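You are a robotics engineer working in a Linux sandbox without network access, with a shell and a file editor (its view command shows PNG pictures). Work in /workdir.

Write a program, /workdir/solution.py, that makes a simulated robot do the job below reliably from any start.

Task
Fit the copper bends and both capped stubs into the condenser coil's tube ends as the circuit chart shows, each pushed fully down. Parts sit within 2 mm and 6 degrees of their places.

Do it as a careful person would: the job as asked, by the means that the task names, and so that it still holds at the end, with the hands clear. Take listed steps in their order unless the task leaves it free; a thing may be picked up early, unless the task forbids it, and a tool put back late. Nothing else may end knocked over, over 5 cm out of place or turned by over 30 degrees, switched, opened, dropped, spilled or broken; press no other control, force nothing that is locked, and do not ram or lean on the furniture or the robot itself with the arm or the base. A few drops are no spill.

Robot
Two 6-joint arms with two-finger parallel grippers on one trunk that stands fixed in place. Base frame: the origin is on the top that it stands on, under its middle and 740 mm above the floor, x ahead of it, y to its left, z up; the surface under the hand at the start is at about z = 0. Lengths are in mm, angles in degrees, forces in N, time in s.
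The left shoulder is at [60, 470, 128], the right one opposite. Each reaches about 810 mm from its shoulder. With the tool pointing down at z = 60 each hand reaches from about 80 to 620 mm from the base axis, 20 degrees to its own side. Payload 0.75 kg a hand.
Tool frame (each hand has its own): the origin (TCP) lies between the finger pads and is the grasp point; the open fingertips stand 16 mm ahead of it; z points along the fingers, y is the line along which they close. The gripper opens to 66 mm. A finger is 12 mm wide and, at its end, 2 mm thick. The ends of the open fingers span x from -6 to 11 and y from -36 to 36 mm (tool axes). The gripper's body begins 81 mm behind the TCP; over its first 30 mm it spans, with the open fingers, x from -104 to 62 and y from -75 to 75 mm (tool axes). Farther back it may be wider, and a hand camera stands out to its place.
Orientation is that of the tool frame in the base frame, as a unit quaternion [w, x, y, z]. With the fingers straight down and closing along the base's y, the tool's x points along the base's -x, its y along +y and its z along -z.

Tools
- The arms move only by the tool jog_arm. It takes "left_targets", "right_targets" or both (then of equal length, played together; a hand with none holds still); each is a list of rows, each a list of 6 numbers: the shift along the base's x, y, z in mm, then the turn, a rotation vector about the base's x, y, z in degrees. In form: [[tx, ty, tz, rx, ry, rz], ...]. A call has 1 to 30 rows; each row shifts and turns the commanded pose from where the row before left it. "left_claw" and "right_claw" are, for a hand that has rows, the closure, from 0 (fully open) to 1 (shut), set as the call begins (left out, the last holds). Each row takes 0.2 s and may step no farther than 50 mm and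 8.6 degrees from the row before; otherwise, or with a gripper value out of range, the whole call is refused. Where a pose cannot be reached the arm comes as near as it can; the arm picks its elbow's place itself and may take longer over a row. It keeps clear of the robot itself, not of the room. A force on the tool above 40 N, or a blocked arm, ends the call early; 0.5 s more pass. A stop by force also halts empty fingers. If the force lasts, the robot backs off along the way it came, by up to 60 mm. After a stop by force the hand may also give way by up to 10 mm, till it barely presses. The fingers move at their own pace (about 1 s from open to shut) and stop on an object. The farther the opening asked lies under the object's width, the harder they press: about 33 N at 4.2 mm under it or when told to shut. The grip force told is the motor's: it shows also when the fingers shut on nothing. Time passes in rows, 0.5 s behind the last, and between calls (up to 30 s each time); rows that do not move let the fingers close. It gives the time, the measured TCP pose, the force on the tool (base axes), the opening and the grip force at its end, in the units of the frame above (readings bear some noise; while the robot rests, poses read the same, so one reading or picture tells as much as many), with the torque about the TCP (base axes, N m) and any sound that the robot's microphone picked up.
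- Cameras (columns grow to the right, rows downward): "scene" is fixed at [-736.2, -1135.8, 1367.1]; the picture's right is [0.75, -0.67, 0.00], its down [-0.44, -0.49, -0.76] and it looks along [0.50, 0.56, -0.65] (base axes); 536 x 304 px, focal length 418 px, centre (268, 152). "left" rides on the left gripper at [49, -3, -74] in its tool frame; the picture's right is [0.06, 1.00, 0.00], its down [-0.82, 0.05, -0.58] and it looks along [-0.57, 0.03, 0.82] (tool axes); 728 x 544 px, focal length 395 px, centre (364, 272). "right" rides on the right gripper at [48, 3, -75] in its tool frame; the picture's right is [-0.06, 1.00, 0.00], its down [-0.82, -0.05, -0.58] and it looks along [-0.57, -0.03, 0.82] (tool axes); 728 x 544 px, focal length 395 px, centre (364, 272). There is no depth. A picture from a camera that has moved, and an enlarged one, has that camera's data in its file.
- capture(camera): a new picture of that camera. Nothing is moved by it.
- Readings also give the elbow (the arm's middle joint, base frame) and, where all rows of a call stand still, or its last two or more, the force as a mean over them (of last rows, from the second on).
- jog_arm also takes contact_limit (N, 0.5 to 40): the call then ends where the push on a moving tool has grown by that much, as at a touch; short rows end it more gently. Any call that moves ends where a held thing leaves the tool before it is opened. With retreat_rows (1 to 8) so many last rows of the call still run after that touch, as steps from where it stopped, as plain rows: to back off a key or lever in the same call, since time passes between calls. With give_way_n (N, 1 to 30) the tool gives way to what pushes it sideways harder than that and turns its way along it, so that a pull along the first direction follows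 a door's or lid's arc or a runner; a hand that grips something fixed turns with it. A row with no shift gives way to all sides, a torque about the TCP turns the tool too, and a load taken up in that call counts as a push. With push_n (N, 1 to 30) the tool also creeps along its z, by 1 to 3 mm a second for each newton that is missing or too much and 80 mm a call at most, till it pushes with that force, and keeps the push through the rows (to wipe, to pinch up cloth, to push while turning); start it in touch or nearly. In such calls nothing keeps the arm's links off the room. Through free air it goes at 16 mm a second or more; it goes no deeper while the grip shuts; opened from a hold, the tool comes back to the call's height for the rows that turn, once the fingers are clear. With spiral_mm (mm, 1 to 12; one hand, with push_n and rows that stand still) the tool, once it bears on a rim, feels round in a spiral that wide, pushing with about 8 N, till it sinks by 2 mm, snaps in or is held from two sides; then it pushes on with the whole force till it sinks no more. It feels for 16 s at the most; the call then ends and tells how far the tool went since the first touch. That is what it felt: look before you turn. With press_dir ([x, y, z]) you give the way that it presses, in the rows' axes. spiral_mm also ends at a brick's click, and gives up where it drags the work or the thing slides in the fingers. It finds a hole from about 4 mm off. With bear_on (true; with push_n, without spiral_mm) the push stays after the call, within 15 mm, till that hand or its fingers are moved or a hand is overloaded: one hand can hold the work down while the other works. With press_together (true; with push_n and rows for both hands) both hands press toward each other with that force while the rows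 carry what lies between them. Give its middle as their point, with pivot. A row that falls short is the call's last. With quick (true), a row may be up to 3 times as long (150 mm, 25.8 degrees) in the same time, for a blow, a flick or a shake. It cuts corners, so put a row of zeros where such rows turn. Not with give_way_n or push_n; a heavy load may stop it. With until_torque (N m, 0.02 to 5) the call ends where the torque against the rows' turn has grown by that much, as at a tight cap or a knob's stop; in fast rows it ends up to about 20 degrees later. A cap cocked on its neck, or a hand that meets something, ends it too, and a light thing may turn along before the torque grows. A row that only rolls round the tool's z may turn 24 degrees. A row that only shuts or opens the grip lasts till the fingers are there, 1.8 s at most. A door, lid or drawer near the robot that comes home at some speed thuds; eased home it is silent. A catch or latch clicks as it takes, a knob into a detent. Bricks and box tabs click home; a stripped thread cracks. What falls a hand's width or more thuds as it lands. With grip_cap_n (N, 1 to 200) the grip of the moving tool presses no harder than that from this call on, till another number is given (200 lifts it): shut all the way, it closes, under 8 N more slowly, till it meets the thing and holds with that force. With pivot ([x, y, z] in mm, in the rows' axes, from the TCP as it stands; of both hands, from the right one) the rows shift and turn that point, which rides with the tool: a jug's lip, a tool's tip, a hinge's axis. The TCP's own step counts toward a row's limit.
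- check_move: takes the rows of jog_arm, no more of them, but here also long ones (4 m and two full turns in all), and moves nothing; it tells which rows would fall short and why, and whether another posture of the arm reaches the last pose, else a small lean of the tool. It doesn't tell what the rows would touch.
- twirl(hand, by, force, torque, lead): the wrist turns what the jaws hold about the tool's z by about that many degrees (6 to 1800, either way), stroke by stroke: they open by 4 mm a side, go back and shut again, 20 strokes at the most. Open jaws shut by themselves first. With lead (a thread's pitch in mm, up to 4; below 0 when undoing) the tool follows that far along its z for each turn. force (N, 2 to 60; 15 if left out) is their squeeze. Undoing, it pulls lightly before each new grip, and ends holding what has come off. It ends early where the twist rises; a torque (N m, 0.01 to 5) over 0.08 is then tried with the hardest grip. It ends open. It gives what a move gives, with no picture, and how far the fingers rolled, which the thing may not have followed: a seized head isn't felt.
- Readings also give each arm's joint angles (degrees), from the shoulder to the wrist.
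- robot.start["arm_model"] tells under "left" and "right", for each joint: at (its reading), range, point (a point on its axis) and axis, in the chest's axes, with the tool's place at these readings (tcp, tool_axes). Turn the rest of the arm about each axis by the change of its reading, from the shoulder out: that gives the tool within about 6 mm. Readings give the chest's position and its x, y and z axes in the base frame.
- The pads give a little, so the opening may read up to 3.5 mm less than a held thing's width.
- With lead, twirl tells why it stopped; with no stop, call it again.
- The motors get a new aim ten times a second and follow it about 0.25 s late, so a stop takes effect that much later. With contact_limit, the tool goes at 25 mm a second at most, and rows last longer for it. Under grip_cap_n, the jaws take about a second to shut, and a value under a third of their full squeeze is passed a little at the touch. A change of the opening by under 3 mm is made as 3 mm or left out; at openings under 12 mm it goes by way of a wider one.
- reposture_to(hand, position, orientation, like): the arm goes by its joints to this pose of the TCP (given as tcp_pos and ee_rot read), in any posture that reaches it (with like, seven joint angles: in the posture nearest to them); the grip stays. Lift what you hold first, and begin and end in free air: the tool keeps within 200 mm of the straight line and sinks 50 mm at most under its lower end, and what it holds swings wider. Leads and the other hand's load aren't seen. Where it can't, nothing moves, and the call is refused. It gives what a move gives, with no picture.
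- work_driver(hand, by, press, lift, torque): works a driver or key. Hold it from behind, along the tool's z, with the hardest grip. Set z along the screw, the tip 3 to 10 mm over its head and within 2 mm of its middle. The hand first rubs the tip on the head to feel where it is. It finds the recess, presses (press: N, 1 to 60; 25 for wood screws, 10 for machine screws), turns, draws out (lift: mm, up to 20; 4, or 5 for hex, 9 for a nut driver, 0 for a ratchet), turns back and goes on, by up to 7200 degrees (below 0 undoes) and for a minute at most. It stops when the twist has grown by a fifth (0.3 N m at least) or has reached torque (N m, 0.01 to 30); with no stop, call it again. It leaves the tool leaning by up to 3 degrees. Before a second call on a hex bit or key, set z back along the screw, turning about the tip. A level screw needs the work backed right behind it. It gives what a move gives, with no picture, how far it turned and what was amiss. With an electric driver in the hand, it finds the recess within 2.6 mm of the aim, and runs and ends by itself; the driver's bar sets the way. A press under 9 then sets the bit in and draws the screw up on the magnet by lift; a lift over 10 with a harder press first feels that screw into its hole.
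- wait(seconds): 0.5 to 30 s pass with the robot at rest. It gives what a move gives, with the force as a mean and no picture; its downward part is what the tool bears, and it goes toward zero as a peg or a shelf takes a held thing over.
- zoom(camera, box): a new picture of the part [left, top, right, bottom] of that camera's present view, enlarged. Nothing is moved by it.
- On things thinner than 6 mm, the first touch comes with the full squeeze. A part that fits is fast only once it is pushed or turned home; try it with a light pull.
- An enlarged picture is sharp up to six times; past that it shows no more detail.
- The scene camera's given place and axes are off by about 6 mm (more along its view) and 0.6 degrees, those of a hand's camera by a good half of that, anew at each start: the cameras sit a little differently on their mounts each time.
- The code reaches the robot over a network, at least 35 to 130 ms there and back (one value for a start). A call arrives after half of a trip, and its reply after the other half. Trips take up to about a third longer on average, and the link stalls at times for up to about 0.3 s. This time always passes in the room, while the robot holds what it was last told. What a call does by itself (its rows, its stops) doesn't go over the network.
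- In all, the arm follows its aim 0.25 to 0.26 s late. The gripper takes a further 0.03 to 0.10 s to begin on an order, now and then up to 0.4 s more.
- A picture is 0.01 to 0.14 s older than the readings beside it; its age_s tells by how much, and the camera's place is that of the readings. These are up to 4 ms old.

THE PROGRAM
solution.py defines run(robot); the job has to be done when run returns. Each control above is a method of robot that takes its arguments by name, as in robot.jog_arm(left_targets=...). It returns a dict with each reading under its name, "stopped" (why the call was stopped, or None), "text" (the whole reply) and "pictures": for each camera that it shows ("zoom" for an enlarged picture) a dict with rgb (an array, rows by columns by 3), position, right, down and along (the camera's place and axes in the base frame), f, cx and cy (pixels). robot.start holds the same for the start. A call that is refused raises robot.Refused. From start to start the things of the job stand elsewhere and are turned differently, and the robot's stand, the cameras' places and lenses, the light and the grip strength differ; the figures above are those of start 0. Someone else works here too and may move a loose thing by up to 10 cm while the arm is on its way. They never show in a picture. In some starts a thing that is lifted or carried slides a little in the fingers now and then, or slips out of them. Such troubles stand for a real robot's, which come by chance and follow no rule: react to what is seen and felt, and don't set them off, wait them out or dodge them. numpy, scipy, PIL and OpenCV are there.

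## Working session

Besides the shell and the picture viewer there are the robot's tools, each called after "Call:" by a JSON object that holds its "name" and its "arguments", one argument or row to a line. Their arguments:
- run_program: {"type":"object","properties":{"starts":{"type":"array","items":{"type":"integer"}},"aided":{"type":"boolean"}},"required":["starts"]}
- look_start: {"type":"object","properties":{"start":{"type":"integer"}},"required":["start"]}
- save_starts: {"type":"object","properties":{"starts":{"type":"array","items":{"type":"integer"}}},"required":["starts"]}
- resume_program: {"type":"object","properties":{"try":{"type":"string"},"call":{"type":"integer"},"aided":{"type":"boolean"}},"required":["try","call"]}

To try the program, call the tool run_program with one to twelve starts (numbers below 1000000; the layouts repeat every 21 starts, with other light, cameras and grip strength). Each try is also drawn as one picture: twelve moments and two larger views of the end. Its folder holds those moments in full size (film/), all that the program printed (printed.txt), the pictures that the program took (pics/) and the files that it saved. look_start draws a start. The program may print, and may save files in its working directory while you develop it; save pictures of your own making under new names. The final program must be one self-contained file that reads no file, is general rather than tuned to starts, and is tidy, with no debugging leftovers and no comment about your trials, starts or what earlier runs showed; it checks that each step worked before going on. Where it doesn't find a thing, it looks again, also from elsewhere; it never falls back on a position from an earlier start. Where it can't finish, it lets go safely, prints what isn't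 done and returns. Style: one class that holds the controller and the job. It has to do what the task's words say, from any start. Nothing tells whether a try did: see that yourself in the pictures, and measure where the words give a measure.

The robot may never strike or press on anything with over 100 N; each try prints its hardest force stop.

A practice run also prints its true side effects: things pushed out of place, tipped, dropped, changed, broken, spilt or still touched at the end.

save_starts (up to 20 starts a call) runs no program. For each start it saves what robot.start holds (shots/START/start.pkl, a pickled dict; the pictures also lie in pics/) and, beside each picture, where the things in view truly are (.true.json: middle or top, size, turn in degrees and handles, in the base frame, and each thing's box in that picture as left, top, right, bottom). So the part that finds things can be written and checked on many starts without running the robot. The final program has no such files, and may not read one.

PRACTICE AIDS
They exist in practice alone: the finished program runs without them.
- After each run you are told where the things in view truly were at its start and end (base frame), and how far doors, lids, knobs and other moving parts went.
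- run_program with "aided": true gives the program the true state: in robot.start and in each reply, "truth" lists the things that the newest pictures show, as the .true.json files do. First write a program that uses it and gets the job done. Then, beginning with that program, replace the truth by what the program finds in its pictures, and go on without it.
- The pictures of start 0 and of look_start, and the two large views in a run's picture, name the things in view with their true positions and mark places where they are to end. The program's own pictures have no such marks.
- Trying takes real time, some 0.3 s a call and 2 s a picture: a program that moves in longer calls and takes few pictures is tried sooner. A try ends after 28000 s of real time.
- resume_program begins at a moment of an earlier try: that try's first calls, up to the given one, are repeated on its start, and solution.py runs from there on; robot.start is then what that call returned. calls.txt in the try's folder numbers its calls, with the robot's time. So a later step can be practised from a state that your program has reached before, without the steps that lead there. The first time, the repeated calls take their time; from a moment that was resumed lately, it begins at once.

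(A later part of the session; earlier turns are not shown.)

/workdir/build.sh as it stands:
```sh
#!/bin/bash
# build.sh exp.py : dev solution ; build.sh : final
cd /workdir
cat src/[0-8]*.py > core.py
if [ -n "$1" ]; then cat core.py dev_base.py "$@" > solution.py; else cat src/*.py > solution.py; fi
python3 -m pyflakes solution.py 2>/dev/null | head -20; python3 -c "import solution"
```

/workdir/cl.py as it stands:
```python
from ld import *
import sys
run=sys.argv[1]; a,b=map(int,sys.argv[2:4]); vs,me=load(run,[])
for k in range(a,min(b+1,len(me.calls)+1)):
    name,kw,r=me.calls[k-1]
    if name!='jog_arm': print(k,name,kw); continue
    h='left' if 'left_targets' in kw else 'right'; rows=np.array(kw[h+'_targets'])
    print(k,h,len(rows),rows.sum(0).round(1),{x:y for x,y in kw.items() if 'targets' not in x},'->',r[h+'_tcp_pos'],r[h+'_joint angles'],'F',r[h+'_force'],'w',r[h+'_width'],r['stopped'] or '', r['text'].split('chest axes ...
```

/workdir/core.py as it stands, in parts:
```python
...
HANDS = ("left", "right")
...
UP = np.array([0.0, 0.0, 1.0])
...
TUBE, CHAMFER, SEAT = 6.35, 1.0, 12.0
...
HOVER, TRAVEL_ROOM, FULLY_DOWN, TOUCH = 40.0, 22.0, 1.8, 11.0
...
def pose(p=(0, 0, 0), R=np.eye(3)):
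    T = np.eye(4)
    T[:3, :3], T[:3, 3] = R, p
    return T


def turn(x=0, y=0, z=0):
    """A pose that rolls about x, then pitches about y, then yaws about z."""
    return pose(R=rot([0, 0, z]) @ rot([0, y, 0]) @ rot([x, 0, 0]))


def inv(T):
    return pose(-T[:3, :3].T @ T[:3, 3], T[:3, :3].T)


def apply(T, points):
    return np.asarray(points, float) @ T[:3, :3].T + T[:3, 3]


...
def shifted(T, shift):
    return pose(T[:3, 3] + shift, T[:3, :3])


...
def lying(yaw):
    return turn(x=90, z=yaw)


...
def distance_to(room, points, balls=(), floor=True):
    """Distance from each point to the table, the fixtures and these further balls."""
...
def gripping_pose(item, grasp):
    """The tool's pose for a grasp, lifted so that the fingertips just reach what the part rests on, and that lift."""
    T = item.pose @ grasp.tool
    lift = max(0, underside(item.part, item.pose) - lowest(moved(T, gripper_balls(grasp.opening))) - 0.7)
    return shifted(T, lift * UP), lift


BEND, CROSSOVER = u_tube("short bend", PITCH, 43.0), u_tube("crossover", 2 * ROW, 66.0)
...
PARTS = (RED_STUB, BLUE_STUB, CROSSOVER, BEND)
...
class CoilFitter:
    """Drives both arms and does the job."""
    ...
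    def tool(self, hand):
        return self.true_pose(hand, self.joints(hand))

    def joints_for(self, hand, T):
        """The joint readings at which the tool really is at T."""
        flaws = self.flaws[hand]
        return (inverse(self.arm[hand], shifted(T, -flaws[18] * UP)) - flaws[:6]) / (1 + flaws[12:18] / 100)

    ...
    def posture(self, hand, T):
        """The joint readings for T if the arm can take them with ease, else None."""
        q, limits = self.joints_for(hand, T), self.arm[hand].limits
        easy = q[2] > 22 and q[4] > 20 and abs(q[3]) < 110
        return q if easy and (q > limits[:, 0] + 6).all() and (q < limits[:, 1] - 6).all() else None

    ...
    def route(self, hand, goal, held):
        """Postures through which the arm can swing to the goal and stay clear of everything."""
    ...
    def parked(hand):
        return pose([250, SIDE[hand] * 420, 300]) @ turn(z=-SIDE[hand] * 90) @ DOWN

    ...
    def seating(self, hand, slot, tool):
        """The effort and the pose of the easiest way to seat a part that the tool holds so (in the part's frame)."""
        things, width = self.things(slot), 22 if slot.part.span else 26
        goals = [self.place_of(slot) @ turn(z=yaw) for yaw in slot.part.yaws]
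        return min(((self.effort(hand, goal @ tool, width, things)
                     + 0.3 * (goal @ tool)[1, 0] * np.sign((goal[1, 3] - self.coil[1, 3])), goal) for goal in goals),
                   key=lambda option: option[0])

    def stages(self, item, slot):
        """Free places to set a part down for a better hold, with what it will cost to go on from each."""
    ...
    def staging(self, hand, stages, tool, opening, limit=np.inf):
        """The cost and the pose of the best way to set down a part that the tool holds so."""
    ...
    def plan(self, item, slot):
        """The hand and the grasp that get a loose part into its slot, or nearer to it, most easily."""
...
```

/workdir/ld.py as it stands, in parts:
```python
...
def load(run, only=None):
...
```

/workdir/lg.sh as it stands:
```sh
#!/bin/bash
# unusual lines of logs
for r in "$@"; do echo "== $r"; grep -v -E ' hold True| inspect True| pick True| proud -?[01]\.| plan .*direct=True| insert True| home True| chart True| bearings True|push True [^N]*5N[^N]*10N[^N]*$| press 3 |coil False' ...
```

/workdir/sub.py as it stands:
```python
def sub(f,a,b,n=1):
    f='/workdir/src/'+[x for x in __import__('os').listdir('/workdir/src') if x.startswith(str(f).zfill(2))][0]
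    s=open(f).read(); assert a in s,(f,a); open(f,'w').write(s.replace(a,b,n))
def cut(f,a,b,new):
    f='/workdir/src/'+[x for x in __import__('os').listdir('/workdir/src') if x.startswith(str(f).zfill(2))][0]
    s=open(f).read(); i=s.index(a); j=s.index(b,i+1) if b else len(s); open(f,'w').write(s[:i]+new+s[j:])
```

Call:
{"name": "run_program", "arguments": {
  "starts": [104,105,106,111,112,113,114,115,116,117,118,119],
  "aided": true
}}

```text
start 104: the program ran to its end; ended at 1062 s after 601 calls; force stops 0; side effects: none; picture: runs/021_start104/film.png
truly, at the start (base frame, mm): short copper bend middle [53.0, -241.0, 22.0], turned 56.0 degrees; short copper bend middle [78.0, 66.0, 22.0], turned 117.0 degrees; short copper bend middle [161.0, 320.0, 11.0], turned -122.0 degrees; short copper bend middle [112.0, 166.0, 32.0], turned 132.0 degrees; short copper bend middle [38.0, 230.0, 22.0], turned 107.0 degrees; short copper bend middle [225.0, -372.0, 22.0], turned 66.0 degrees; short copper bend middle [207.0, -57.0, 6.0], turned -88.0 degrees; short copper bend middle [225.0, -115.0, 22.0], turned 88.0 degrees; tall copper crossover middle [164.0, -258.0, 43.0], turned -90.0 degrees; blue outlet stub middle [116.0, 260.0, 42.0], turned -90.0 degrees; red inlet stub middle [116.0, -260.0, 42.0], turned -90.0 degrees; leaflet middle [486.0, 455.0, 133.0], turned -75.0 degrees; circuit chart middle [478.0, -484.0, 133.0], turned -105.0 degrees
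truly, at the end (base frame, mm): short copper bend middle [264.0, -105.0, 147.0], turned 90.0 degrees; short copper bend middle [280.0, 38.0, 147.0], turned -150.0 degrees; short copper bend middle [280.0, 153.0, 147.0], turned 30.0 degrees; short copper bend middle [263.0, 86.0, 147.0], turned -90.0 degrees; short copper bend middle [297.0, 105.0, 147.0], turned -90.0 degrees; short copper bend middle [280.0, -153.0, 147.0], turned 30.0 degrees; short copper bend middle [280.0, -19.0, 147.0], turned -30.0 degrees; short copper bend middle [297.0, -86.0, 147.0], turned 90.0 degrees; tall copper crossover middle [280.0, -19.0, 158.0], turned -120.0 degrees; blue outlet stub middle [263.0, 181.0, 157.0], turned 150.0 degrees; red inlet stub middle [296.0, -181.0, 157.0], turned 30.0 degrees; circuit chart middle [478.0, -484.0, 133.0], turned -105.0 degrees; leaflet middle [486.0, 455.0, 133.0], turned -75.0 degrees

start 105: the program ran to its end; ended at 1019 s after 626 calls; force stops 0; side effects: none; picture: runs/021_start105/film.png
truly, at the start (base frame, mm): short copper bend middle [152.0, 355.0, 22.0], turned 57.0 degrees; short copper bend middle [211.0, 45.0, 22.0], turned -99.0 degrees; short copper bend middle [74.0, 57.0, 6.0], turned 90.0 degrees; short copper bend middle [180.0, 257.0, 27.0], turned 151.0 degrees; short copper bend middle [56.0, -235.0, 22.0], turned -97.0 degrees; short copper bend middle [161.0, -90.0, 32.0], turned 101.0 degrees; short copper bend middle [227.0, -34.0, 22.0], turned 82.0 degrees; short copper bend middle [102.0, -136.0, 32.0], turned 103.0 degrees; tall copper crossover middle [164.0, -258.0, 43.0], turned -90.0 degrees; blue outlet stub middle [116.0, 260.0, 42.0], turned -90.0 degrees;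 red inlet stub middle [116.0, -260.0, 42.0], turned -90.0 degrees; leaflet middle [459.0, 465.0, 133.0], turned -70.0 degrees; circuit chart middle [470.0, -480.0, 133.0], turned -108.0 degrees
truly, at the end (base frame, mm): short copper bend middle [280.0, 153.0, 147.0], turned -150.0 degrees; short copper bend middle [280.0, 38.0, 147.0], turned 30.0 degrees; short copper bend middle [263.0, 86.0, 147.0], turned -90.0 degrees; short copper bend middle [296.0, 105.0, 147.0], turned 90.0 degrees; short copper bend middle [280.0, -152.0, 147.0], turned -150.0 degrees; short copper bend middle [296.0, -86.0, 147.0], turned 90.0 degrees; short copper bend middle [280.0, -19.0, 147.0], turned 150.0 degrees; short copper bend middle [264.0, -105.0, 147.0], turned 90.0 degrees; tall copper crossover middle [280.0, -19.0, 158.0], turned -120.0 degrees; blue outlet stub middle [263.0, 181.0, 157.0], turned -76.0 degrees; red inlet stub middle [297.0, -181.0, 157.0], turned -106.0 degrees; circuit chart middle [470.0, -480.0, 133.0], turned -108.0 degrees; leaflet middle [459.0, 465.0, 133.0], turned -70.0 degrees

start 106: the program ran to its end; ended at 1059 s after 593 calls; force stops 0; side effects: none; picture: runs/021_start106/film.png
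truly, at the start (base frame, mm): short copper bend middle [217.0, 246.0, 22.0], turned 120.0 degrees; short copper bend middle [233.0, 177.0, 22.0], turned 95.0 degrees; short copper bend middle [127.0, 345.0, 6.0], turned -62.0 degrees; short copper bend middle [-1.0, -304.0, 22.0], turned -33.0 degrees; short copper bend middle [215.0, -29.0, 22.0], turned -58.0 degrees; short copper bend middle [139.0, 76.0, 32.0], turned -105.0 degrees; short copper bend middle [213.0, -96.0, 22.0], turned -37.0 degrees; tall copper crossover middle [164.0, -258.0, 43.0], turned -90.0 degrees; blue outlet stub middle [116.0, 260.0, 42.0], turned -90.0 degrees; red inlet stub middle [116.0, -260.0, 42.0], turned -90.0 degrees; circuit chart middle [481.0, -458.0, 133.0], turned -107.0 degrees
truly, at the end (base frame, mm): short copper bend middle [296.0, 105.0, 147.0], turned 90.0 degrees; short copper bend middle [280.0, 38.0, 147.0], turned 30.0 degrees; short copper bend middle [280.0, 153.0, 147.0], turned 30.0 degrees; short copper bend middle [263.0, 86.0, 147.0], turned 90.0 degrees; short copper bend middle [280.0, -152.0, 147.0], turned -150.0 degrees; short copper bend middle [296.0, -86.0, 147.0], turned 90.0 degrees; short copper bend middle [280.0, -19.0, 147.0], turned -30.0 degrees; short copper bend middle [263.0, -105.0, 147.0], turned -90.0 degrees; tall copper crossover middle [280.0, -19.0, 158.0], turned -120.0 degrees; blue outlet stub middle [263.0, 181.0, 157.0], turned 150.0 degrees; red inlet stub middle [296.0, -181.0, 157.0], turned 31.0 degrees; leaflet middle [478.0, 455.0, 133.0], turned -74.0 degrees; circuit chart middle [481.0, -458.0, 133.0], turned -107.0 degrees

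start 111: the program ran to its end; ended at 962 s after 586 calls; force stops 0; side effects: none; picture: runs/021_start111/film.png
truly, at the start (base frame, mm): short copper bend middle [194.0, 404.0, 22.0], turned -135.0 degrees; short copper bend middle [11.0, 223.0, 22.0], turned 122.0 degrees; short copper bend middle [174.0, 54.0, 6.0], turned -90.0 degrees; short copper bend middle [209.0, 57.0, 22.0], turned -95.0 degrees; short copper bend middle [92.0, -160.0, 27.0], turned -34.0 degrees; short copper bend middle [133.0, -338.0, 22.0], turned -32.0 degrees; short copper bend middle [226.0, -281.0, 22.0], turned -69.0 degrees; short copper bend middle [131.0, -88.0, 32.0], turned -105.0 degrees; tall copper crossover middle [164.0, -208.0, 43.0], turned -90.0 degrees; blue outlet stub middle [116.0, 310.0, 42.0], turned -90.0 degrees; red inlet stub middle [116.0, -210.0, 42.0], turned -90.0 degrees; circuit chart middle [478.0, -405.0, 133.0], turned -106.0 degrees
truly, at the end (base frame, mm): short copper bend middle [280.0, 202.0, 147.0], turned -150.0 degrees; short copper bend middle [296.0, 155.0, 147.0], turned -90.0 degrees; short copper bend middle [280.0, 88.0, 147.0], turned -150.0 degrees; short copper bend middle [263.0, 136.0, 147.0], turned 90.0 degrees; short copper bend middle [297.0, -36.0, 147.0], turned -90.0 degrees; short copper bend middle [280.0, -103.0, 147.0], turned 30.0 degrees; short copper bend middle [264.0, -54.0, 147.0], turned -90.0 degrees; short copper bend middle [280.0, 31.0, 147.0], turned -30.0 degrees; tall copper crossover middle [280.0, 31.0, 158.0], turned -120.0 degrees; blue outlet stub middle [263.0, 231.0, 157.0], turned 150.0 degrees; red inlet stub middle [296.0, -131.0, 157.0], turned 31.0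 degrees; circuit chart middle [478.0, -405.0, 133.0], turned -106.0 degrees; leaflet middle [472.0, 511.0, 133.0], turned -71.0 degrees

start 112: the program ran to its end; ended at 1011 s after 594 calls; force stops 0; side effects: none; picture: runs/021_start112/film.png
truly, at the start (base frame, mm): short copper bend middle [81.0, 275.0, 22.0], turned -163.0 degrees; short copper bend middle [215.0, -31.0, 22.0], turned -161.0 degrees; short copper bend middle [29.0, -96.0, 22.0], turned -96.0 degrees; short copper bend middle [21.0, 168.0, 22.0], turned 46.0 degrees; short copper bend middle [146.0, 118.0, 32.0], turned 72.0 degrees; short copper bend middle [211.0, -82.0, 6.0], turned 132.0 degrees; short copper bend middle [210.0, 64.0, 22.0], turned -153.0 degrees; short copper bend middle [90.0, -4.0, 22.0], turned -78.0 degrees; tall copper crossover middle [164.0, -308.0, 43.0], turned -90.0 degrees; circuit chart middle [469.0, -506.0, 133.0], turned -108.0 degrees
truly, at the end (base frame, mm): short copper bend middle [280.0, 103.0, 147.0], turned 30.0 degrees; short copper bend middle [297.0, -136.0, 147.0], turned -90.0 degrees; short copper bend middle [280.0, -203.0, 147.0], turned -150.0 degrees; short copper bend middle [296.0, 55.0, 147.0], turned 90.0 degrees; short copper bend middle [263.0, 36.0, 147.0], turned 90.0 degrees; short copper bend middle [264.0, -155.0, 147.0], turned 90.0 degrees; short copper bend middle [280.0, -12.0, 147.0], turned -150.0 degrees; short copper bend middle [280.0, -69.0, 147.0], turned 150.0 degrees; tall copper crossover middle [280.0, -69.0, 158.0], turned -120.0 degrees; blue outlet stub middle [263.0, 131.0, 157.0], turned 151.0 degrees; red inlet stub middle [296.0, -231.0, 157.0], turned 1.0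 degrees; circuit chart middle [469.0, -506.0, 133.0], turned -108.0 degrees; leaflet middle [485.0, 443.0, 133.0], turned -74.0 degrees

start 113: the program ran to its end; ended at 1116 s after 642 calls; force stops 0; side effects: none; picture: runs/021_start113/film.png
truly, at the start (base frame, mm): short copper bend middle [11.0, 278.0, 22.0], turned 62.0 degrees; short copper bend middle [65.0, 136.0, 6.0], turned -99.0 degrees; short copper bend middle [163.0, 191.0, 32.0], turned -143.0 degrees; short copper bend middle [246.0, -401.0, 22.0], turned -131.0 degrees; short copper bend middle [87.0, -219.0, 27.0], turned 17.0 degrees; short copper bend middle [37.0, -131.0, 22.0], turned -19.0 degrees; short copper bend middle [157.0, -2.0, 10.0], turned 18.0 degrees; tall copper crossover middle [164.0, -258.0, 43.0], turned -90.0 degrees; blue outlet stub middle [116.0, 260.0, 42.0], turned -90.0 degrees; red inlet stub middle [116.0, -260.0, 42.0], turned -90.0 degrees; circuit chart middle [478.0, -455.0, 133.0], turned -106.0 degrees; leaflet middle [477.0, 476.0, 133.0], turned -73.0 degrees
truly, at the end (base frame, mm): short copper bend middle [280.0, 153.0, 147.0], turned -150.0 degrees; short copper bend middle [263.0, 85.0, 147.0], turned 90.0 degrees; short copper bend middle [296.0, 105.0, 147.0], turned 90.0 degrees; short copper bend middle [280.0, -19.0, 147.0], turned 150.0 degrees; short copper bend middle [280.0, -153.0, 147.0], turned -150.0 degrees; short copper bend middle [264.0, -105.0, 147.0], turned 90.0 degrees; short copper bend middle [297.0, -86.0, 147.0], turned -90.0 degrees; short copper bend middle [280.0, 38.0, 147.0], turned 30.0 degrees; tall copper crossover middle [280.0, -19.0, 158.0], turned -120.0 degrees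; blue outlet stub middle [264.0, 181.0, 157.0], turned 151.0 degrees; red inlet stub middle [296.0, -181.0, 157.0], turned 31.0 degrees; leaflet middle [477.0, 476.0, 133.0], turned -73.0 degrees; circuit chart middle [478.0, -455.0, 133.0], turned -106.0 degrees

start 114: the program ran to its end; ended at 819 s after 487 calls; force stops 0; side effects: none; picture: runs/021_start114/film.png
truly, at the start (base frame, mm): short copper bend middle [217.0, 176.0, 22.0], turned -41.0 degrees; short copper bend middle [231.0, 320.0, 22.0], turned 76.0 degrees; short copper bend middle [127.0, 181.0, 32.0], turned 154.0 degrees; short copper bend middle [131.0, 363.0, 22.0], turned 16.0 degrees; short copper bend middle [14.0, -256.0, 22.0], turned 14.0 degrees; short copper bend middle [212.0, 11.0, 22.0], turned -133.0 degrees; short copper bend middle [261.0, -372.0, 22.0], turned 41.0 degrees; short copper bend middle [-7.0, 97.0, 22.0], turned 108.0 degrees; tall copper crossover middle [164.0, -258.0, 43.0], turned -90.0 degrees; blue outlet stub middle [116.0, 260.0, 42.0], turned -90.0 degrees; red inlet stub middle [116.0, -260.0, 42.0], turned -90.0 degrees; leaflet middle [472.0, 460.0, 133.0], turned -72.0 degrees; circuit chart middle [478.0, -455.0, 133.0], turned -106.0 degrees
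truly, at the end (base frame, mm): short copper bend middle [280.0, 38.0, 147.0], turned 30.0 degrees; short copper bend middle [296.0, 105.0, 147.0], turned 90.0 degrees; short copper bend middle [264.0, 86.0, 147.0], turned 90.0 degrees; short copper bend middle [280.0, 153.0, 147.0], turned 30.0 degrees; short copper bend middle [263.0, -105.0, 147.0], turned 90.0 degrees; short copper bend middle [296.0, -86.0, 147.0], turned -90.0 degrees; short copper bend middle [280.0, -153.0, 147.0], turned 30.0 degrees; short copper bend middle [280.0, -19.0, 147.0], turned 150.0 degrees; tall copper crossover middle [280.0, -19.0, 158.0], turned -120.0 degrees; blue outlet stub middle [263.0, 181.0, 157.0], turned 141.0 degrees; red inlet stub middle [296.0, -181.0, 157.0], turned 0.0 degrees; leaflet middle [472.0, 460.0, 133.0], turned -72.0 degrees; circuit chart middle [478.0, -455.0, 133.0], turned -106.0 degrees

start 115: the program ran to its end; ended at 836 s after 506 calls; force stops 0; side effects: none; picture: runs/021_start115/film.png
truly, at the start (base frame, mm): short copper bend middle [191.0, -120.0, 27.0], turned 137.0 degrees; short copper bend middle [176.0, 402.0, 22.0], turned -83.0 degrees; short copper bend middle [164.0, 47.0, 25.0], turned 127.0 degrees; short copper bend middle [219.0, 81.0, 22.0], turned 140.0 degrees; short copper bend middle [136.0, 262.0, 32.0], turned 150.0 degrees; short copper bend middle [163.0, -55.0, 32.0], turned 6.0 degrees; short copper bend middle [223.0, -285.0, 22.0], turned -167.0 degrees; tall copper crossover middle [164.0, -208.0, 43.0], turned -90.0 degrees; blue outlet stub middle [116.0, 310.0, 42.0], turned -90.0 degrees; red inlet stub middle [116.0, -210.0, 42.0], turned -90.0 degrees; leaflet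 middle [464.0, 535.0, 133.0], turned -71.0 degrees; circuit chart middle [476.0, -403.0, 133.0], turned -106.0 degrees
truly, at the end (base frame, mm): short copper bend middle [264.0, -55.0, 147.0], turned -90.0 degrees; short copper bend middle [280.0, 202.0, 147.0], turned -150.0 degrees; short copper bend middle [280.0, 88.0, 147.0], turned -150.0 degrees; short copper bend middle [263.0, 136.0, 147.0], turned 90.0 degrees; short copper bend middle [297.0, 155.0, 147.0], turned 90.0 degrees; short copper bend middle [280.0, 31.0, 147.0], turned -30.0 degrees; short copper bend middle [280.0, -103.0, 147.0], turned -150.0 degrees; short copper bend middle [297.0, -36.0, 147.0], turned -90.0 degrees; tall copper crossover middle [280.0, 31.0, 158.0], turned -120.0 degrees; blue outlet stub middle [263.0, 231.0, 157.0], turned 60.0 degrees; red inlet stub middle [296.0, -131.0, 157.0], turned 119.0 degrees; circuit chart middle [476.0, -403.0, 133.0], turned -106.0 degrees; leaflet middle [464.0, 535.0, 133.0], turned -71.0 degrees

start 116: the program ran to its end; ended at 850 s after 514 calls; force stops 0; side effects: none; picture: runs/021_start116/film.png
truly, at the start (base frame, mm): short copper bend middle [84.0, 112.0, 27.0], turned -8.0 degrees; short copper bend middle [229.0, -87.0, 22.0], turned 105.0 degrees; short copper bend middle [219.0, -293.0, 22.0], turned 101.0 degrees; short copper bend middle [182.0, 180.0, 32.0], turned 77.0 degrees; short copper bend middle [169.0, 265.0, 32.0], turned 48.0 degrees; short copper bend middle [-47.0, -100.0, 22.0], turned 64.0 degrees; short copper bend middle [190.0, 33.0, 27.0], turned -68.0 degrees; short copper bend middle [21.0, -262.0, 22.0], turned -159.0 degrees; tall copper crossover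 middle [164.0, -258.0, 43.0], turned -90.0 degrees; blue outlet stub middle [116.0, 260.0, 42.0], turned -90.0 degrees; red inlet stub middle [116.0, -260.0, 42.0], turned -90.0 degrees; leaflet middle [481.0, 455.0, 133.0], turned -74.0 degrees; circuit chart middle [484.0, -493.0, 133.0], turned -105.0 degrees
truly, at the end (base frame, mm): short copper bend middle [264.0, 85.0, 147.0], turned -90.0 degrees; short copper bend middle [280.0, -19.0, 147.0], turned -30.0 degrees; short copper bend middle [280.0, -153.0, 147.0], turned 30.0 degrees; short copper bend middle [296.0, 105.0, 147.0], turned -90.0 degrees; short copper bend middle [280.0, 153.0, 147.0], turned -150.0 degrees; short copper bend middle [297.0, -85.0, 147.0], turned 90.0 degrees; short copper bend middle [280.0, 38.0, 147.0], turned -150.0 degrees; short copper bend middle [263.0, -105.0, 147.0], turned 90.0 degrees; tall copper crossover middle [280.0, -19.0, 158.0], turned -120.0 degrees; blue outlet stub middle [263.0, 181.0, 157.0], turned 59.0 degrees; red inlet stub middle [296.0, -181.0, 157.0], turned 22.0 degrees; circuit chart middle [484.0, -493.0, 133.0], turned -105.0 degrees; leaflet middle [481.0, 455.0, 133.0], turned -74.0 degrees

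start 117: the program ran to its end; ended at 1020 s after 571 calls; force stops 0; side effects: none; picture: runs/021_start117/film.png
truly, at the start (base frame, mm): short copper bend middle [116.0, 184.0, 32.0], turned 18.0 degrees; short copper bend middle [269.0, 357.0, 6.0], turned -67.0 degrees; short copper bend middle [15.0, 129.0, 22.0], turned 60.0 degrees; short copper bend middle [-25.0, 257.0, 22.0], turned -14.0 degrees; short copper bend middle [251.0, -255.0, 22.0], turned 126.0 degrees; short copper bend middle [142.0, 59.0, 27.0], turned 140.0 degrees; short copper bend middle [97.0, 268.0, 27.0], turned -14.0 degrees; short copper bend middle [217.0, 145.0, 22.0], turned -42.0 degrees; tall copper crossover middle [164.0, -208.0, 43.0], turned -90.0 degrees; blue outlet stub middle [116.0, 310.0, 42.0], turned -90.0 degrees; red inlet stub middle [116.0, -210.0, 42.0], turned -90.0 degrees; circuit chart middle [461.0, -417.0, 133.0], turned -109.0 degrees
truly, at the end (base frame, mm): short copper bend middle [264.0, 136.0, 147.0], turned 90.0 degrees; short copper bend middle [280.0, -102.0, 147.0], turned -150.0 degrees; short copper bend middle [280.0, 31.0, 147.0], turned 150.0 degrees; short copper bend middle [296.0, 155.0, 147.0], turned 90.0 degrees; short copper bend middle [263.0, -55.0, 147.0], turned 90.0 degrees; short copper bend middle [296.0, -36.0, 147.0], turned 90.0 degrees; short copper bend middle [280.0, 202.0, 147.0], turned 30.0 degrees; short copper bend middle [280.0, 88.0, 147.0], turned 30.0 degrees; tall copper crossover middle [280.0, 31.0, 158.0], turned -120.0 degrees; blue outlet stub middle [263.0, 231.0, 157.0], turned -74.0 degrees; red inlet stub middle [296.0, -131.0, 157.0], turned 120.0 degrees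; circuit chart middle [461.0, -417.0, 133.0], turned -109.0 degrees; leaflet middle [482.0, 504.0, 133.0], turned -73.0 degrees

start 118: the program ran to its end; ended at 852 s after 505 calls; force stops 0; side effects: none; picture: runs/021_start118/film.png
truly, at the start (base frame, mm): short copper bend middle [209.0, -67.0, 22.0], turned -92.0 degrees; short copper bend middle [194.0, -136.0, 27.0], turned 43.0 degrees; short copper bend middle [271.0, 367.0, 22.0], turned -135.0 degrees; short copper bend middle [36.0, 272.0, 22.0], turned 92.0 degrees; short copper bend middle [197.0, 204.0, 27.0], turned -161.0 degrees; short copper bend middle [-43.0, -82.0, 22.0], turned -117.0 degrees; short copper bend middle [182.0, 15.0, 22.0], turned -3.0 degrees; short copper bend middle [207.0, 68.0, 22.0], turned -153.0 degrees; tall copper crossover middle [164.0, -258.0, 43.0], turned -90.0 degrees; blue outlet stub middle [116.0, 260.0, 42.0], turned -90.0 degrees; red inlet stub middle [116.0, -260.0, 42.0], turned -90.0 degrees; leaflet middle [478.0, 455.0, 133.0], turned -74.0 degrees
truly, at the end (base frame, mm): short copper bend middle [297.0, -85.0, 147.0], turned 90.0 degrees; short copper bend middle [280.0, -152.0, 147.0], turned 30.0 degrees; short copper bend middle [280.0, 153.0, 147.0], turned 30.0 degrees; short copper bend middle [297.0, 105.0, 147.0], turned -90.0 degrees; short copper bend middle [264.0, 86.0, 147.0], turned -90.0 degrees; short copper bend middle [263.0, -105.0, 147.0], turned -90.0 degrees; short copper bend middle [280.0, -19.0, 147.0], turned -30.0 degrees; short copper bend middle [280.0, 38.0, 147.0], turned -150.0 degrees; tall copper crossover middle [280.0, -19.0, 158.0], turned -120.0 degrees; blue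 outlet stub middle [263.0, 181.0, 157.0], turned 150.0 degrees; red inlet stub middle [296.0, -181.0, 157.0], turned 29.0 degrees; circuit chart middle [468.0, -480.0, 133.0], turned -111.0 degrees; leaflet middle [478.0, 455.0, 133.0], turned -74.0 degrees

start 119: the program ran to its end; ended at 899 s after 512 calls; force stops 0; side effects: none; picture: runs/021_start119/film.png
truly, at the start (base frame, mm): short copper bend middle [229.0, -105.0, 22.0], turned -74.0 degrees; short copper bend middle [174.0, 243.0, 32.0], turned 136.0 degrees; short copper bend middle [127.0, 11.0, 25.0], turned -39.0 degrees; short copper bend middle [-30.0, 110.0, 22.0], turned 156.0 degrees; short copper bend middle [151.0, -344.0, 22.0], turned 99.0 degrees; short copper bend middle [234.0, -319.0, 22.0], turned 110.0 degrees; short copper bend middle [31.0, 244.0, 22.0], turned -137.0 degrees; short copper bend middle [-3.0, -228.0, 22.0], turned -169.0 degrees; tall copper crossover middle [164.0, -258.0, 43.0], turned -90.0 degrees; blue outlet stub middle [116.0, 260.0, 42.0], turned -90.0 degrees; red inlet stub middle [116.0, -260.0, 42.0], turned -90.0 degrees; circuit chart middle [477.0, -478.0, 133.0], turned -107.0 degrees; leaflet middle [478.0, 455.0, 133.0], turned -74.0 degrees
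truly, at the end (base frame, mm): short copper bend middle [280.0, -19.0, 147.0], turned 150.0 degrees; short copper bend middle [280.0, 153.0, 147.0], turned -150.0 degrees; short copper bend middle [280.0, 38.0, 147.0], turned 30.0 degrees; short copper bend middle [263.0, 86.0, 147.0], turned 90.0 degrees; short copper bend middle [280.0, -152.0, 147.0], turned -150.0 degrees; short copper bend middle [263.0, -104.0, 147.0], turned -90.0 degrees; short copper bend middle [297.0, 105.0, 147.0], turned 90.0 degrees; short copper bend middle [296.0, -86.0, 147.0], turned 90.0 degrees; tall copper crossover middle [280.0, -19.0, 158.0], turned -120.0 degrees; blue outlet stub middle [263.0, 181.0, 157.0], turned 59.0 degrees; red inlet stub middle [296.0, -181.0, 157.0], turned 119.0 degrees; circuit chart middle [477.0, -478.0, 133.0], turned -107.0 degrees; leaflet middle [478.0, 455.0, 133.0], turned -74.0 degrees
```

```bash
cd /workdir; W=190 ./lg.sh $(cd runs; ls -d 021_*) | grep -v -E 'survey missing 0|put_down|plan .*direct=False|END \[\]'
```

```text
== 021_start104
57 141s survey missing 1
252 480s  REMOVED cross[221.8, -106.7, 42.0]y-90t15 TRUE[225.0, -115.0, 22.0]y88t0
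252 480s  ADDED short[223.6, -115.0, 21.5]y90t0 0.68 TRUE[225.0, -115.0, 22.0]y88t0
490 878s  push False [1.3, -2.4, 15.6] 5N[1.9, 0.2, 10.5]F12 6N[-1.5, 1.7, 9.9]F2 7N[-1.9, 2.6, 9.6]F5 10N[-0.9, 2.6, 9.0]F9
505 899s  push True [-0.6, 0.1, 17.2] 5N[-0.1, 0.5, 4.5]F5 6N[-0.5, 0.0, 2.7]F3 10N[-0.5, 0.1, 2.3]F14
506 899s  proud 3.12 v506 n3 [(48, 0.82)] best[(69, 0.9)] TRUE[280.0, -19.0, 147.0]y-30t0 TRUE[281.0, -17.0, 161.0]y-120t4
== 021_start105
369 638s  LINEUP FAILED right [-0.2, -3.1, -4.4, -0.5, 0.2, 0.1]
370 640s  home False
== 021_start106
85 178s  OUT OF REACH ["left hand out of reach, approached as far as the arm can: row 3 (row 3: the arm would meet the robot's body; short by 4.0 mm and 0.0 degrees)"]
520 940s  push True [-2.6, 0.3, 14.9] 5N[-1.9, 0.2, 10.6]F16 6N[-1.6, -0.0, 10.6]F13 7N[1.0, 0.5, -0.5]F14 10N[1.0, 0.3, -0.5]F15
560 1009s  push False [-2.8, 0.2, 13.4] 5N[-2.7, 0.2, 11.2]F14
567 1016s  LINEUP FAILED right [-3.2, 1.4, -1.4, 0.2, 0.1, 0.0]
576 1030s  push True [-0.2, -0.1, 13.3] 5N[-0.0, -1.1, 3.4]F4 6N[0.2, -0.5, 0.3]F5 10N[0.6, -0.3, 0.1]F17
== 021_start111
== 021_start112
57 STOP stopped in row 5 (left hand): the held thing left the tool; the commanded pose is now the measured one
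57 123s insert False (10, 1)
57 123s DROPPED at [86.6, 271.9, 37.7]
61 128s after drop missing 0
493 841s  push False [1.2, -1.5, 13.5] 5N[1.0, 0.5, 4.1]F6 6N[1.2, 1.2, 4.1]F2 7N[1.6, 1.6, 4.1]F6 10N[1.8, 2.2, 4.0]F8
== 021_start113
212 385s  TRAVEL FAILED left [301.1, 354.2, 74.8] [49.5, -288.8, 46.7, 3.1, -8.2, -97.2]
213 389s  TRAVEL FAILED left [278.8, 398.0, 74.8] [72.7, -333.9, 98.0, 3.2, -9.7, -97.3]
214 392s  TRAVEL FAILED left [278.8, 398.0, 74.8] [70.1, -333.6, 139.7, 2.9, -10.1, -96.9]
225 414s  ADDED short[394.9, -49.5, 6.4]y-144t90 0.67 TRUE[393.0, -51.0, 6.0]y-138t91
226 414s inspect False short[330.9, 82.0, 97.4]y111t8 v226 n8 [None] best[] 
230 417s inspect False short[330.9, 82.0, 97.4]y111t8 v230 n8 [None] best[] 
242 446s pick False short[155.1, 0.6, 10.6]y-161t87 v238 n1 [(132, 0.96)] best[(132, 0.96)] w 22.4 False
== 021_start114
333 571s inspect False short[183.3, -274.4, 31.5]y60t0 v333 n3 [None] best[] TRUE[164.0, -258.0, 43.0]y-90t0
337 575s inspect False short[183.3, -274.4, 31.5]y60t0 v337 n3 [None] best[] TRUE[164.0, -258.0, 43.0]y-90t0
== 021_start115
299 508s  REMOVED cross[163.9, -193.0, 52.0]y90t15 TRUE[164.0, -208.0, 43.0]y-90t0
299 508s  ADDED short[161.3, -187.6, 37.3]y60t15 0.7 TRUE[164.0, -208.0, 43.0]y-90t0
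345 588s  ADDED cross[164.1, -198.6, 52.0]y90t15 0.6 TRUE[164.0, -208.0, 43.0]y-90t0
349 592s inspect False short[161.3, -187.6, 37.3]y60t15 v349 n3 [None] best[] TRUE[164.0, -208.0, 43.0]y-90t0
353 595s inspect False short[161.3, -187.6, 37.3]y60t15 v353 n3 [None] best[] TRUE[164.0, -208.0, 43.0]y-90t0
467 777s  REMOVED short[161.3, -187.6, 37.3]y60t15 
== 021_start116
127 227s insert False (2, 3)
345 588s  push True [-1.1, 0.1, 16.7] 5N[0.2, -0.3, 8.8]F10 6N[-0.0, -0.4, 0.6]F6 10N[0.0, 0.5, -2.0]F14
== 021_start117
56 126s pick False short[266.8, 357.7, 7.0]y114t93 v56 n1 [None] best[] w 21.6 False
59 130s  REMOVED short[266.8, 357.7, 7.0]y114t93 
59 130s inspect False short[266.8, 357.7, 7.0]y114t93 v59 n0 [] best[] 
89 208s survey missing 1
370 668s  ADDED short[326.9, 382.0, 6.4]y108t90 0.41 TRUE[329.0, 380.0, 6.0]y-71t91
== 021_start118
329 575s  push True [-0.7, 0.8, 13.6] 5N[2.2, 0.4, 9.2]F14 6N[0.8, -0.2, 0.2]F5 10N[0.7, 0.0, 0.1]F14
370 632s  proud 3.22 v370 n3 [(46, 0.77)] best[(46, 0.78)] TRUE[280.0, -152.0, 147.0]y30t2
== 021_start119
138 272s insert False (2, 3)
```

```bash
cd /workdir; awk '$1>=196 && $1<=262' runs/021_start113/log.txt | cut -c1-260; python3 cl.py 021_start113 207 222 | cut -c1-200
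```

```text
198 361s  home True 8N[0.1, 1.6, 0.4]F8 20N[0.4, 1.6, 0.3]F23
202 365s inspect True short[329.4, 84.2, 23.5]y109t8 v202 n3 [(88, 0.75)] best[(98, 0.73)] TRUE[331.0, 80.0, 22.0]y-71t0
202 365s plan (13, 4) 12.6 left g6.1 w13 direct=False 3s
210 383s pick True short[331.8, 83.8, 23.6]y109t7 v205 n1 [(121, 0.76)] best[(121, 0.76)] w 12.2 [0.1, 0.0, 1.0, 0.1, 0.4, -0.4]
211 383s  hold True [-1.0, 1.3, 0.3, -4.2, -6.8, -4.0] v211 n5 [(111, 0.96)] best[(113, 0.95)] short[331.1, 81.3, 62.2]y112t7 TRUE[330.0, 78.0, 60.0]y-68t7
212 385s  TRAVEL FAILED left [301.1, 354.2, 74.8] [49.5, -288.8, 46.7, 3.1, -8.2, -97.2]
213 389s  TRAVEL FAILED left [278.8, 398.0, 74.8] [72.7, -333.9, 98.0, 3.2, -9.7, -97.3]
214 392s  TRAVEL FAILED left [278.8, 398.0, 74.8] [70.1, -333.6, 139.7, 2.9, -10.1, -96.9]
215 395s  press 3 from [334.5, 75.2, 176.3] to [335.0, 76.4, 148.1] F [20.4, -14.4, 1.2] w 12.2
216 397s  press 3 from [335.0, 76.4, 148.1] to [334.8, 77.6, 131.6] F [19.8, -16.6, 2.0] w 12.2
217 400s  press 3 from [334.8, 77.6, 131.6] to [333.9, 78.7, 114.8] F [19.6, -16.4, 1.3] w 12.2
218 402s  press 3 from [333.9, 78.7, 114.8] to [334.4, 79.5, 98.3] F [17.4, -14.4, 0.8] w 12.2
219 404s  press 3 from [334.4, 79.5, 98.3] to [333.3, 80.5, 82.1] F [12.3, -9.0, -1.0] w 12.2
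222 407s put_down short[330.9, 82.0, 97.4]y111t8
225 414s  ADDED short[394.9, -49.5, 6.4]y-144t90 0.67 TRUE[393.0, -51.0, 6.0]y-138t91
226 414s inspect False short[330.9, 82.0, 97.4]y111t8 v226 n8 [None] best[] 
230 417s inspect False short[330.9, 82.0, 97.4]y111t8 v230 n8 [None] best[] 
234 422s inspect True short[157.3, 1.4, 9.7]y-161t87 v234 n6 [(194, 0.97)] best[(195, 0.98)] TRUE[157.0, -2.0, 10.0]y18t86
234 422s plan (13, 4) 26.6 right g4.1 w13 direct=False 7s
242 446s pick False short[155.1, 0.6, 10.6]y-161t87 v238 n1 [(132, 0.96)] best[(132, 0.96)] w 22.4 False
246 449s inspect True short[156.2, 1.0, 11.0]y-162t86 v246 n7 [(199, 0.98)] best[(199, 0.98)] TRUE[157.0, -2.0, 10.0]y18t86
246 449s plan (13, 4) 27.0 right g4.9 w13 direct=False 5s
255 465s pick True short[155.5, 1.1, 10.8]y-161t86 v249 n1 [(150, 0.94)] best[(150, 0.94)] w 12.5 [0.5, -0.0, -0.3, -0.3, 0.1, 0.1]
256 465s  hold True [-0.5, -1.3, -1.9, -5.0, 12.7, -1.9] v256 n48 [(68, 0.81)] best[(73, 0.87)] short[155.8, 0.6, 40.9]y-163t100 TRUE[157.0, -3.0, 43.0]y18t88
258 471s  hold True [0.2, -0.1, 0.6, -1.0, -4.9, 0.5] v258 n48 [(66, 0.77)] best[(73, 0.88)] short[11.3, -195.4, 60.5]y151t85 TRUE[10.0, -199.0, 61.0]y-29t77
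260 477s  press 3 from [-4.2, -216.7, 15.7] to [-4.4, -215.5, 8.1] F [-1.9, 0.3, 7.4] w 12.5
207 left 3 [ 0.1 -2.8 13.4 -1.4 -1.   0.1] {} -> [360.9, 69.7, 53.0] [38.9, 54.0, 0.0, 49.5, 39.3, 104.6, 12.3] F [16.9, -14.6, -3.5] w 23.6  : [[1.0, 0.0, 0.0], [0.0, 1.0, 0.0], [0.0, 0.0, 1.0]]
208 left 5 [-12.8  -3.4 -11.7  -0.1  -0.1   0. ] {} -> [348.0, 66.1, 42.4] [40.0, 52.4, 0.0, 54.5, 39.3, 101.0, 10.4] F [16.0, -13.5, -3.7] w 23.6  : [[1.0, 0.0, 0.0], [0.0, 1.0, 0.0], [0.0, 0.0, 1.0]
209 left 1 [0. 0. 0. 0. 0. 0.] {'left_claw': 1.0} -> [348.4, 66.1, 42.5] [40.0, 52.2, 0.0, 54.7, 39.1, 100.8, 10.4] F [16.9, -12.2, -1.3] w 12.2  : [[1.0, 0.0, 0.0], [0.0, 1.0, 0.0], [0.0, 0.0, 1.0]]
210 left 5 [ 0.9 -0.8 44.2 -0.6 -0.3 -0.3] {} -> [349.7, 65.5, 82.3] [40.0, 50.2, 0.0, 50.8, 39.9, 105.7, 14.1] F [2.3, -1.2, -6.0] w 12.2  : [[1.0, 0.0, 0.0], [0.0, 1.0, 0.0], [0.0, 0.0, 1.0]]
211 zoom {'camera': 'left', 'box': [243, 43, 609, 317]}
212 left 5 [ 0.7 -0.3 43.2 -0.2 -0.2 -0.2] {} -> [351.4, 63.3, 125.5] [40.1, 49.0, 0.0, 44.7, 41.5, 110.9, 18.9] F [1.9, -1.6, -6.8] w 12.2  : [[1.0, 0.0, 0.0], [0.0, 1.0, 0.0], [0.0, 0.0, 1.0]]
213 left 5 [ 0.3 -0.5 35.3  0.3  0.7 -0.2] {} -> [352.0, 63.0, 176.8] [40.1, 49.0, 0.0, 34.7, 44.2, 117.6, 25.1] F [-16.3, 12.5, -4.4] w 12.2  : [[1.0, 0.0, 0.0], [0.0, 1.0, 0.0], [0.0, 0.0, 1.0]]
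214 left 5 [-1.9  2.8 42.6 -0.2 -0.3 -0.7] {} -> [349.2, 64.6, 218.4] [40.1, 52.5, 0.0, 19.8, 49.3, 125.3, 34.5] F [-10.1, 8.2, -2.3] w 12.2  : [[1.0, 0.0, 0.0], [0.0, 1.0, 0.0], [0.0, 0.0, 1.0]]
215 left 8 [0. 0. 0. 0. 0. 0.] {'push_n': 3, 'press_dir': [0, 0, -1]} -> [350.7, 64.2, 189.7] [40.1, 51.4, 0.0, 28.0, 46.6, 122.0, 29.3] F [20.4, -14.4, 1.2] w 12.2  : [[1.0, 0.0, 0.0], [0.0, 1.0, 0.0
216 left 8 [0. 0. 0. 0. 0. 0.] {'push_n': 3, 'press_dir': [0, 0, -1]} -> [350.4, 64.8, 173.2] [40.1, 49.8, 0.0, 34.2, 44.6, 118.8, 25.4] F [19.8, -16.6, 2.0] w 12.2  : [[1.0, 0.0, 0.0], [0.0, 1.0, 0.0
217 left 8 [0. 0. 0. 0. 0. 0.] {'push_n': 3, 'press_dir': [0, 0, -1]} -> [349.6, 65.4, 156.4] [40.1, 48.8, 0.0, 39.5, 43.1, 115.8, 22.1] F [19.6, -16.4, 1.3] w 12.2  : [[1.0, 0.0, 0.0], [0.0, 1.0, 0.0
218 left 8 [0. 0. 0. 0. 0. 0.] {'push_n': 3, 'press_dir': [0, 0, -1]} -> [349.9, 65.9, 140.0] [40.0, 48.4, 0.0, 43.1, 42.0, 113.2, 19.5] F [17.4, -14.4, 0.8] w 12.2  : [[1.0, 0.0, 0.0], [0.0, 1.0, 0.0
219 left 8 [0. 0. 0. 0. 0. 0.] {'push_n': 3, 'press_dir': [0, 0, -1]} -> [349.1, 66.6, 123.7] [40.0, 48.4, 0.0, 46.3, 41.2, 110.8, 17.3] F [12.3, -9.0, -1.0] w 12.2  : [[1.0, 0.0, 0.0], [0.0, 1.0, 0.0
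220 left 2 [ 0.2 -0.6  8.1 -0.5 -0.4  0.1] {} -> [348.9, 66.6, 128.5] [40.0, 47.9, 0.0, 46.3, 41.3, 110.8, 17.3] F [11.3, -9.8, -1.7] w 12.2  : [[1.0, 0.0, 0.0], [0.0, 1.0, 0.0], [0.0, 0.0, 1.0]]
221 left 1 [0. 0. 0. 0. 0. 0.] {'left_claw': 0.6515151515151515} -> [348.8, 66.4, 129.0] [40.0, 47.8, 0.0, 46.3, 41.4, 110.8, 17.4] F [11.1, -9.8, -1.9] w 23.2  : [[1.0, 0.0, 0.0], [0.0, 1.0, 0.0], [0
222 left 5 [28.1  9.  23.1  0.3  0.3 -0.4] {} -> [375.3, 74.0, 165.0] [37.8, 55.1, 0.0, 25.3, 45.0, 121.9, 25.1] F [-15.2, 10.7, -2.8] w 23.2  : [[1.0, 0.0, 0.0], [0.0, 1.0, 0.0], [0.0, 0.0, 1.0]]
```

```bash
cd /workdir; cat > t37.py <<'EOF'
from ld import *
import time,sys
from scipy.spatial.transform import Rotation
vs,m=load('021_start113',[])
def fresh():
    me=CoilFitter.__new__(CoilFitter); me.__dict__.update(vars(m)); me.barred={h:[] for h in HANDS}; me.loose=[]
    me.slots=[Record(part=[p for p in PARTS if p.name==s.part.name][0],ends=s.ends,filled=False,down=False) for s in m.slots]
    me.Q={h:me.joints_for(h,me.parked(h)) for h in HANDS}; me.joints=lambda h:me.Q[h]; me.state={'left_width':66,'right_width':66}
    return me
if __name__=='__main__':
    rng=np.random.default_rng(int(sys.argv[1])); fails=0; n=0
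    for trial in range(int(sys.argv[2])):
        me=fresh(); k=rng.integers(0,8)
        for s in me.slots[:k]: s.filled=True
        slot=me.slots[k]
        behind=trial%2
        p=np.array([rng.uniform(320,420),rng.uniform(-330,330),0]) if behind else np.array([rng.uniform(-80,330),rng.uniform(-470,470),0])
        T=turn(z=rng.uniform(0,360)) if rng.random()<.75 else shifted(lying(rng.uniform(0,360)),TUBE*UP); T=shifted(T,p)
        if distance_to(me.room,apply(T,BEND.line),floor=False).min()<TUBE+3: continue
        item=Record(part=BEND,pose=T,failures=0,staged=False,quality=1); me.loose=[item]
        c,way=me.plan(item,slot); n+=1
        tag=f"{trial} k{k} {p[:2].round()} {'stand' if T[2,2]>.5 else 'lie'}"
        if way is None: print(tag,'NO PLAN'); continue
        h=way.hand; me.state[h+'_width']=way.grasp.opening; t=time.time()
        r1=me.route(h,me.joints_for(h,T@way.grasp.tool@pose(-HOVER*UP)),None)
        G=gripping_pose(item,way.grasp)[0]; held=Record(hand=h,item=item,part=BEND,pose=inv(G)@T,grasp=way.grasp); me.loose=[]
        me.Q[h]=me.joints_for(h,shifted(G,HOVER*UP)); me.state[h+'_width']=way.grasp.width
        goal=me.seating(h,slot,inv(held.pose))[1] if way.direct else me.staging(h,me.stages(item,slot),inv(held.pose),way.grasp.opening)[1]
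        t=time.time(); r2=goal is not None and me.route(h,me.joints_for(h,shifted(goal,HOVER*UP)@inv(held.pose)),held); t=time.time()-t
        if not r1 or not r2 or t>3: print(tag,h,round(c,1),way.direct,'in',bool(r1),'out',bool(r2),f'{t:.1f}s',flush=True)
    print(n,'cases')
EOF
(timeout 500 python3 t37.py 1 90 > tmp/a.txt &  timeout 500 python3 t37.py 2 90 > tmp/b.txt; wait); cat tmp/a.txt tmp/b.txt
```

```text
1 k4 [362. 216.] stand left 10.1 False in False out True 0.7s
13 k1 [ 367. -149.] stand right 5.8 True in True out False 0.2s
17 k7 [412. 216.] lie left 28.2 False in True out False 0.1s
37 k5 [ 414. -197.] lie right 24.5 False in False out False 0.1s
39 k2 [322.  -4.] lie left 15.7 False in False out False 0.3s
47 k2 [374. 181.] stand left 6.9 True in True out False 0.3s
77 k1 [ 374. -189.] lie right 24.3 False in False out False 0.1s
79 k7 [358.  81.] stand left 7.0 False in True out False 0.1s
81 k6 [ 386. -224.] stand right 11.4 False in False out True 0.0s
50 cases
3 k5 [362.  88.] lie left 24.1 False in False out False 0.4s
15 k0 [369.  79.] stand left 1.0 True in True out False 0.4s
21 k7 [357.  15.] stand left 8.8 False in True out False 0.3s
25 k4 [387. 266.] lie left 25.2 False in True out True 5.4s
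49 k7 [380. 323.] lie left 26.6 False in True out True 4.6s
51 k1 [337. -93.] stand right 11.2 False in True out False 0.1s
53 k0 [362. 105.] lie left 23.1 False in False out True 2.3s
55 k5 [ 346. -225.] stand right 4.0 True in True out False 0.1s
63 k3 [331. -46.] stand left 12.0 False in True out False 0.1s
85 k3 [ 340. -321.] lie right 23.1 False in True out True 4.8s
52 cases
```

```bash
cd /workdir; grep -m2 -E 'survey' runs/021_start113/log.txt | cut -c1-600; cat > /tmp/ed.py <<'EOF'
from sub import sub, cut
sub('40', '''            nodes += [self.posture(hand, T @ pose(-90 * UP))]
''', '''            nodes += [self.posture(hand, T @ pose(-90 * UP))]
            nodes += [q - [0, lift, 0, 0, 0, 0] for lift in (7, 14, 24) if q[1] > 25]
''')
EOF
PYTHONPATH=. python3 /tmp/ed.py; ./build.sh e5.py; (timeout 500 python3 t37.py 1 90 > tmp/a.txt &  timeout 500 python3 t37.py 2 90 > tmp/b.txt; wait); cat tmp/a.txt tmp/b.txt
```

```text
58 130s survey missing 0 blue [112.8, 263.4, 42.0]y0t0 short[37.5, -126.2, 21.5]y160t0 short[155.0, 0.7, 6.4]y-156t90 short[64.3, 138.0, 6.4]y-96t90 short[160.4, 195.9, 31.5]y40t0 short[8.0, 281.0, 21.5]y60t0 red s[112.9, -253.5, 42.6]y-45t15 cross[165.8, -253.8, 43.0]y90t0 short[88.7, -218.3, 27.3]y-165t15 short[248.4, -398.5, 21.5]y50t0 short[331.0, 81.6, 27.3]y-75t15
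1 k4 [362. 216.] stand left 10.1 False in False out True 0.7s
17 k7 [412. 216.] lie left 28.2 False in True out False 0.1s
37 k5 [ 414. -197.] lie right 24.5 False in False out False 0.2s
39 k2 [322.  -4.] lie left 15.7 False in True out False 0.4s
65 k5 [416.  96.] lie left 23.1 False in True out True 3.1s
69 k7 [376.  79.] stand left 8.7 False in True out True 3.2s
77 k1 [ 374. -189.] lie right 24.3 False in False out False 0.1s
79 k7 [358.  81.] stand left 7.0 False in True out False 0.2s
81 k6 [ 386. -224.] stand right 11.4 False in False out True 0.0s
50 cases
3 k5 [362.  88.] lie left 24.1 False in True out False 0.8s
25 k4 [387. 266.] lie left 25.2 False in True out True 5.5s
49 k7 [380. 323.] lie left 26.6 False in True out True 3.9s
51 k1 [337. -93.] stand right 11.2 False in True out False 0.2s
53 k0 [362. 105.] lie left 23.1 False in False out True 2.7s
55 k5 [ 346. -225.] stand right 4.0 True in True out False 0.1s
63 k3 [331. -46.] stand left 12.0 False in True out False 0.2s
85 k3 [ 340. -321.] lie right 23.1 False in True out True 5.0s
52 cases
```

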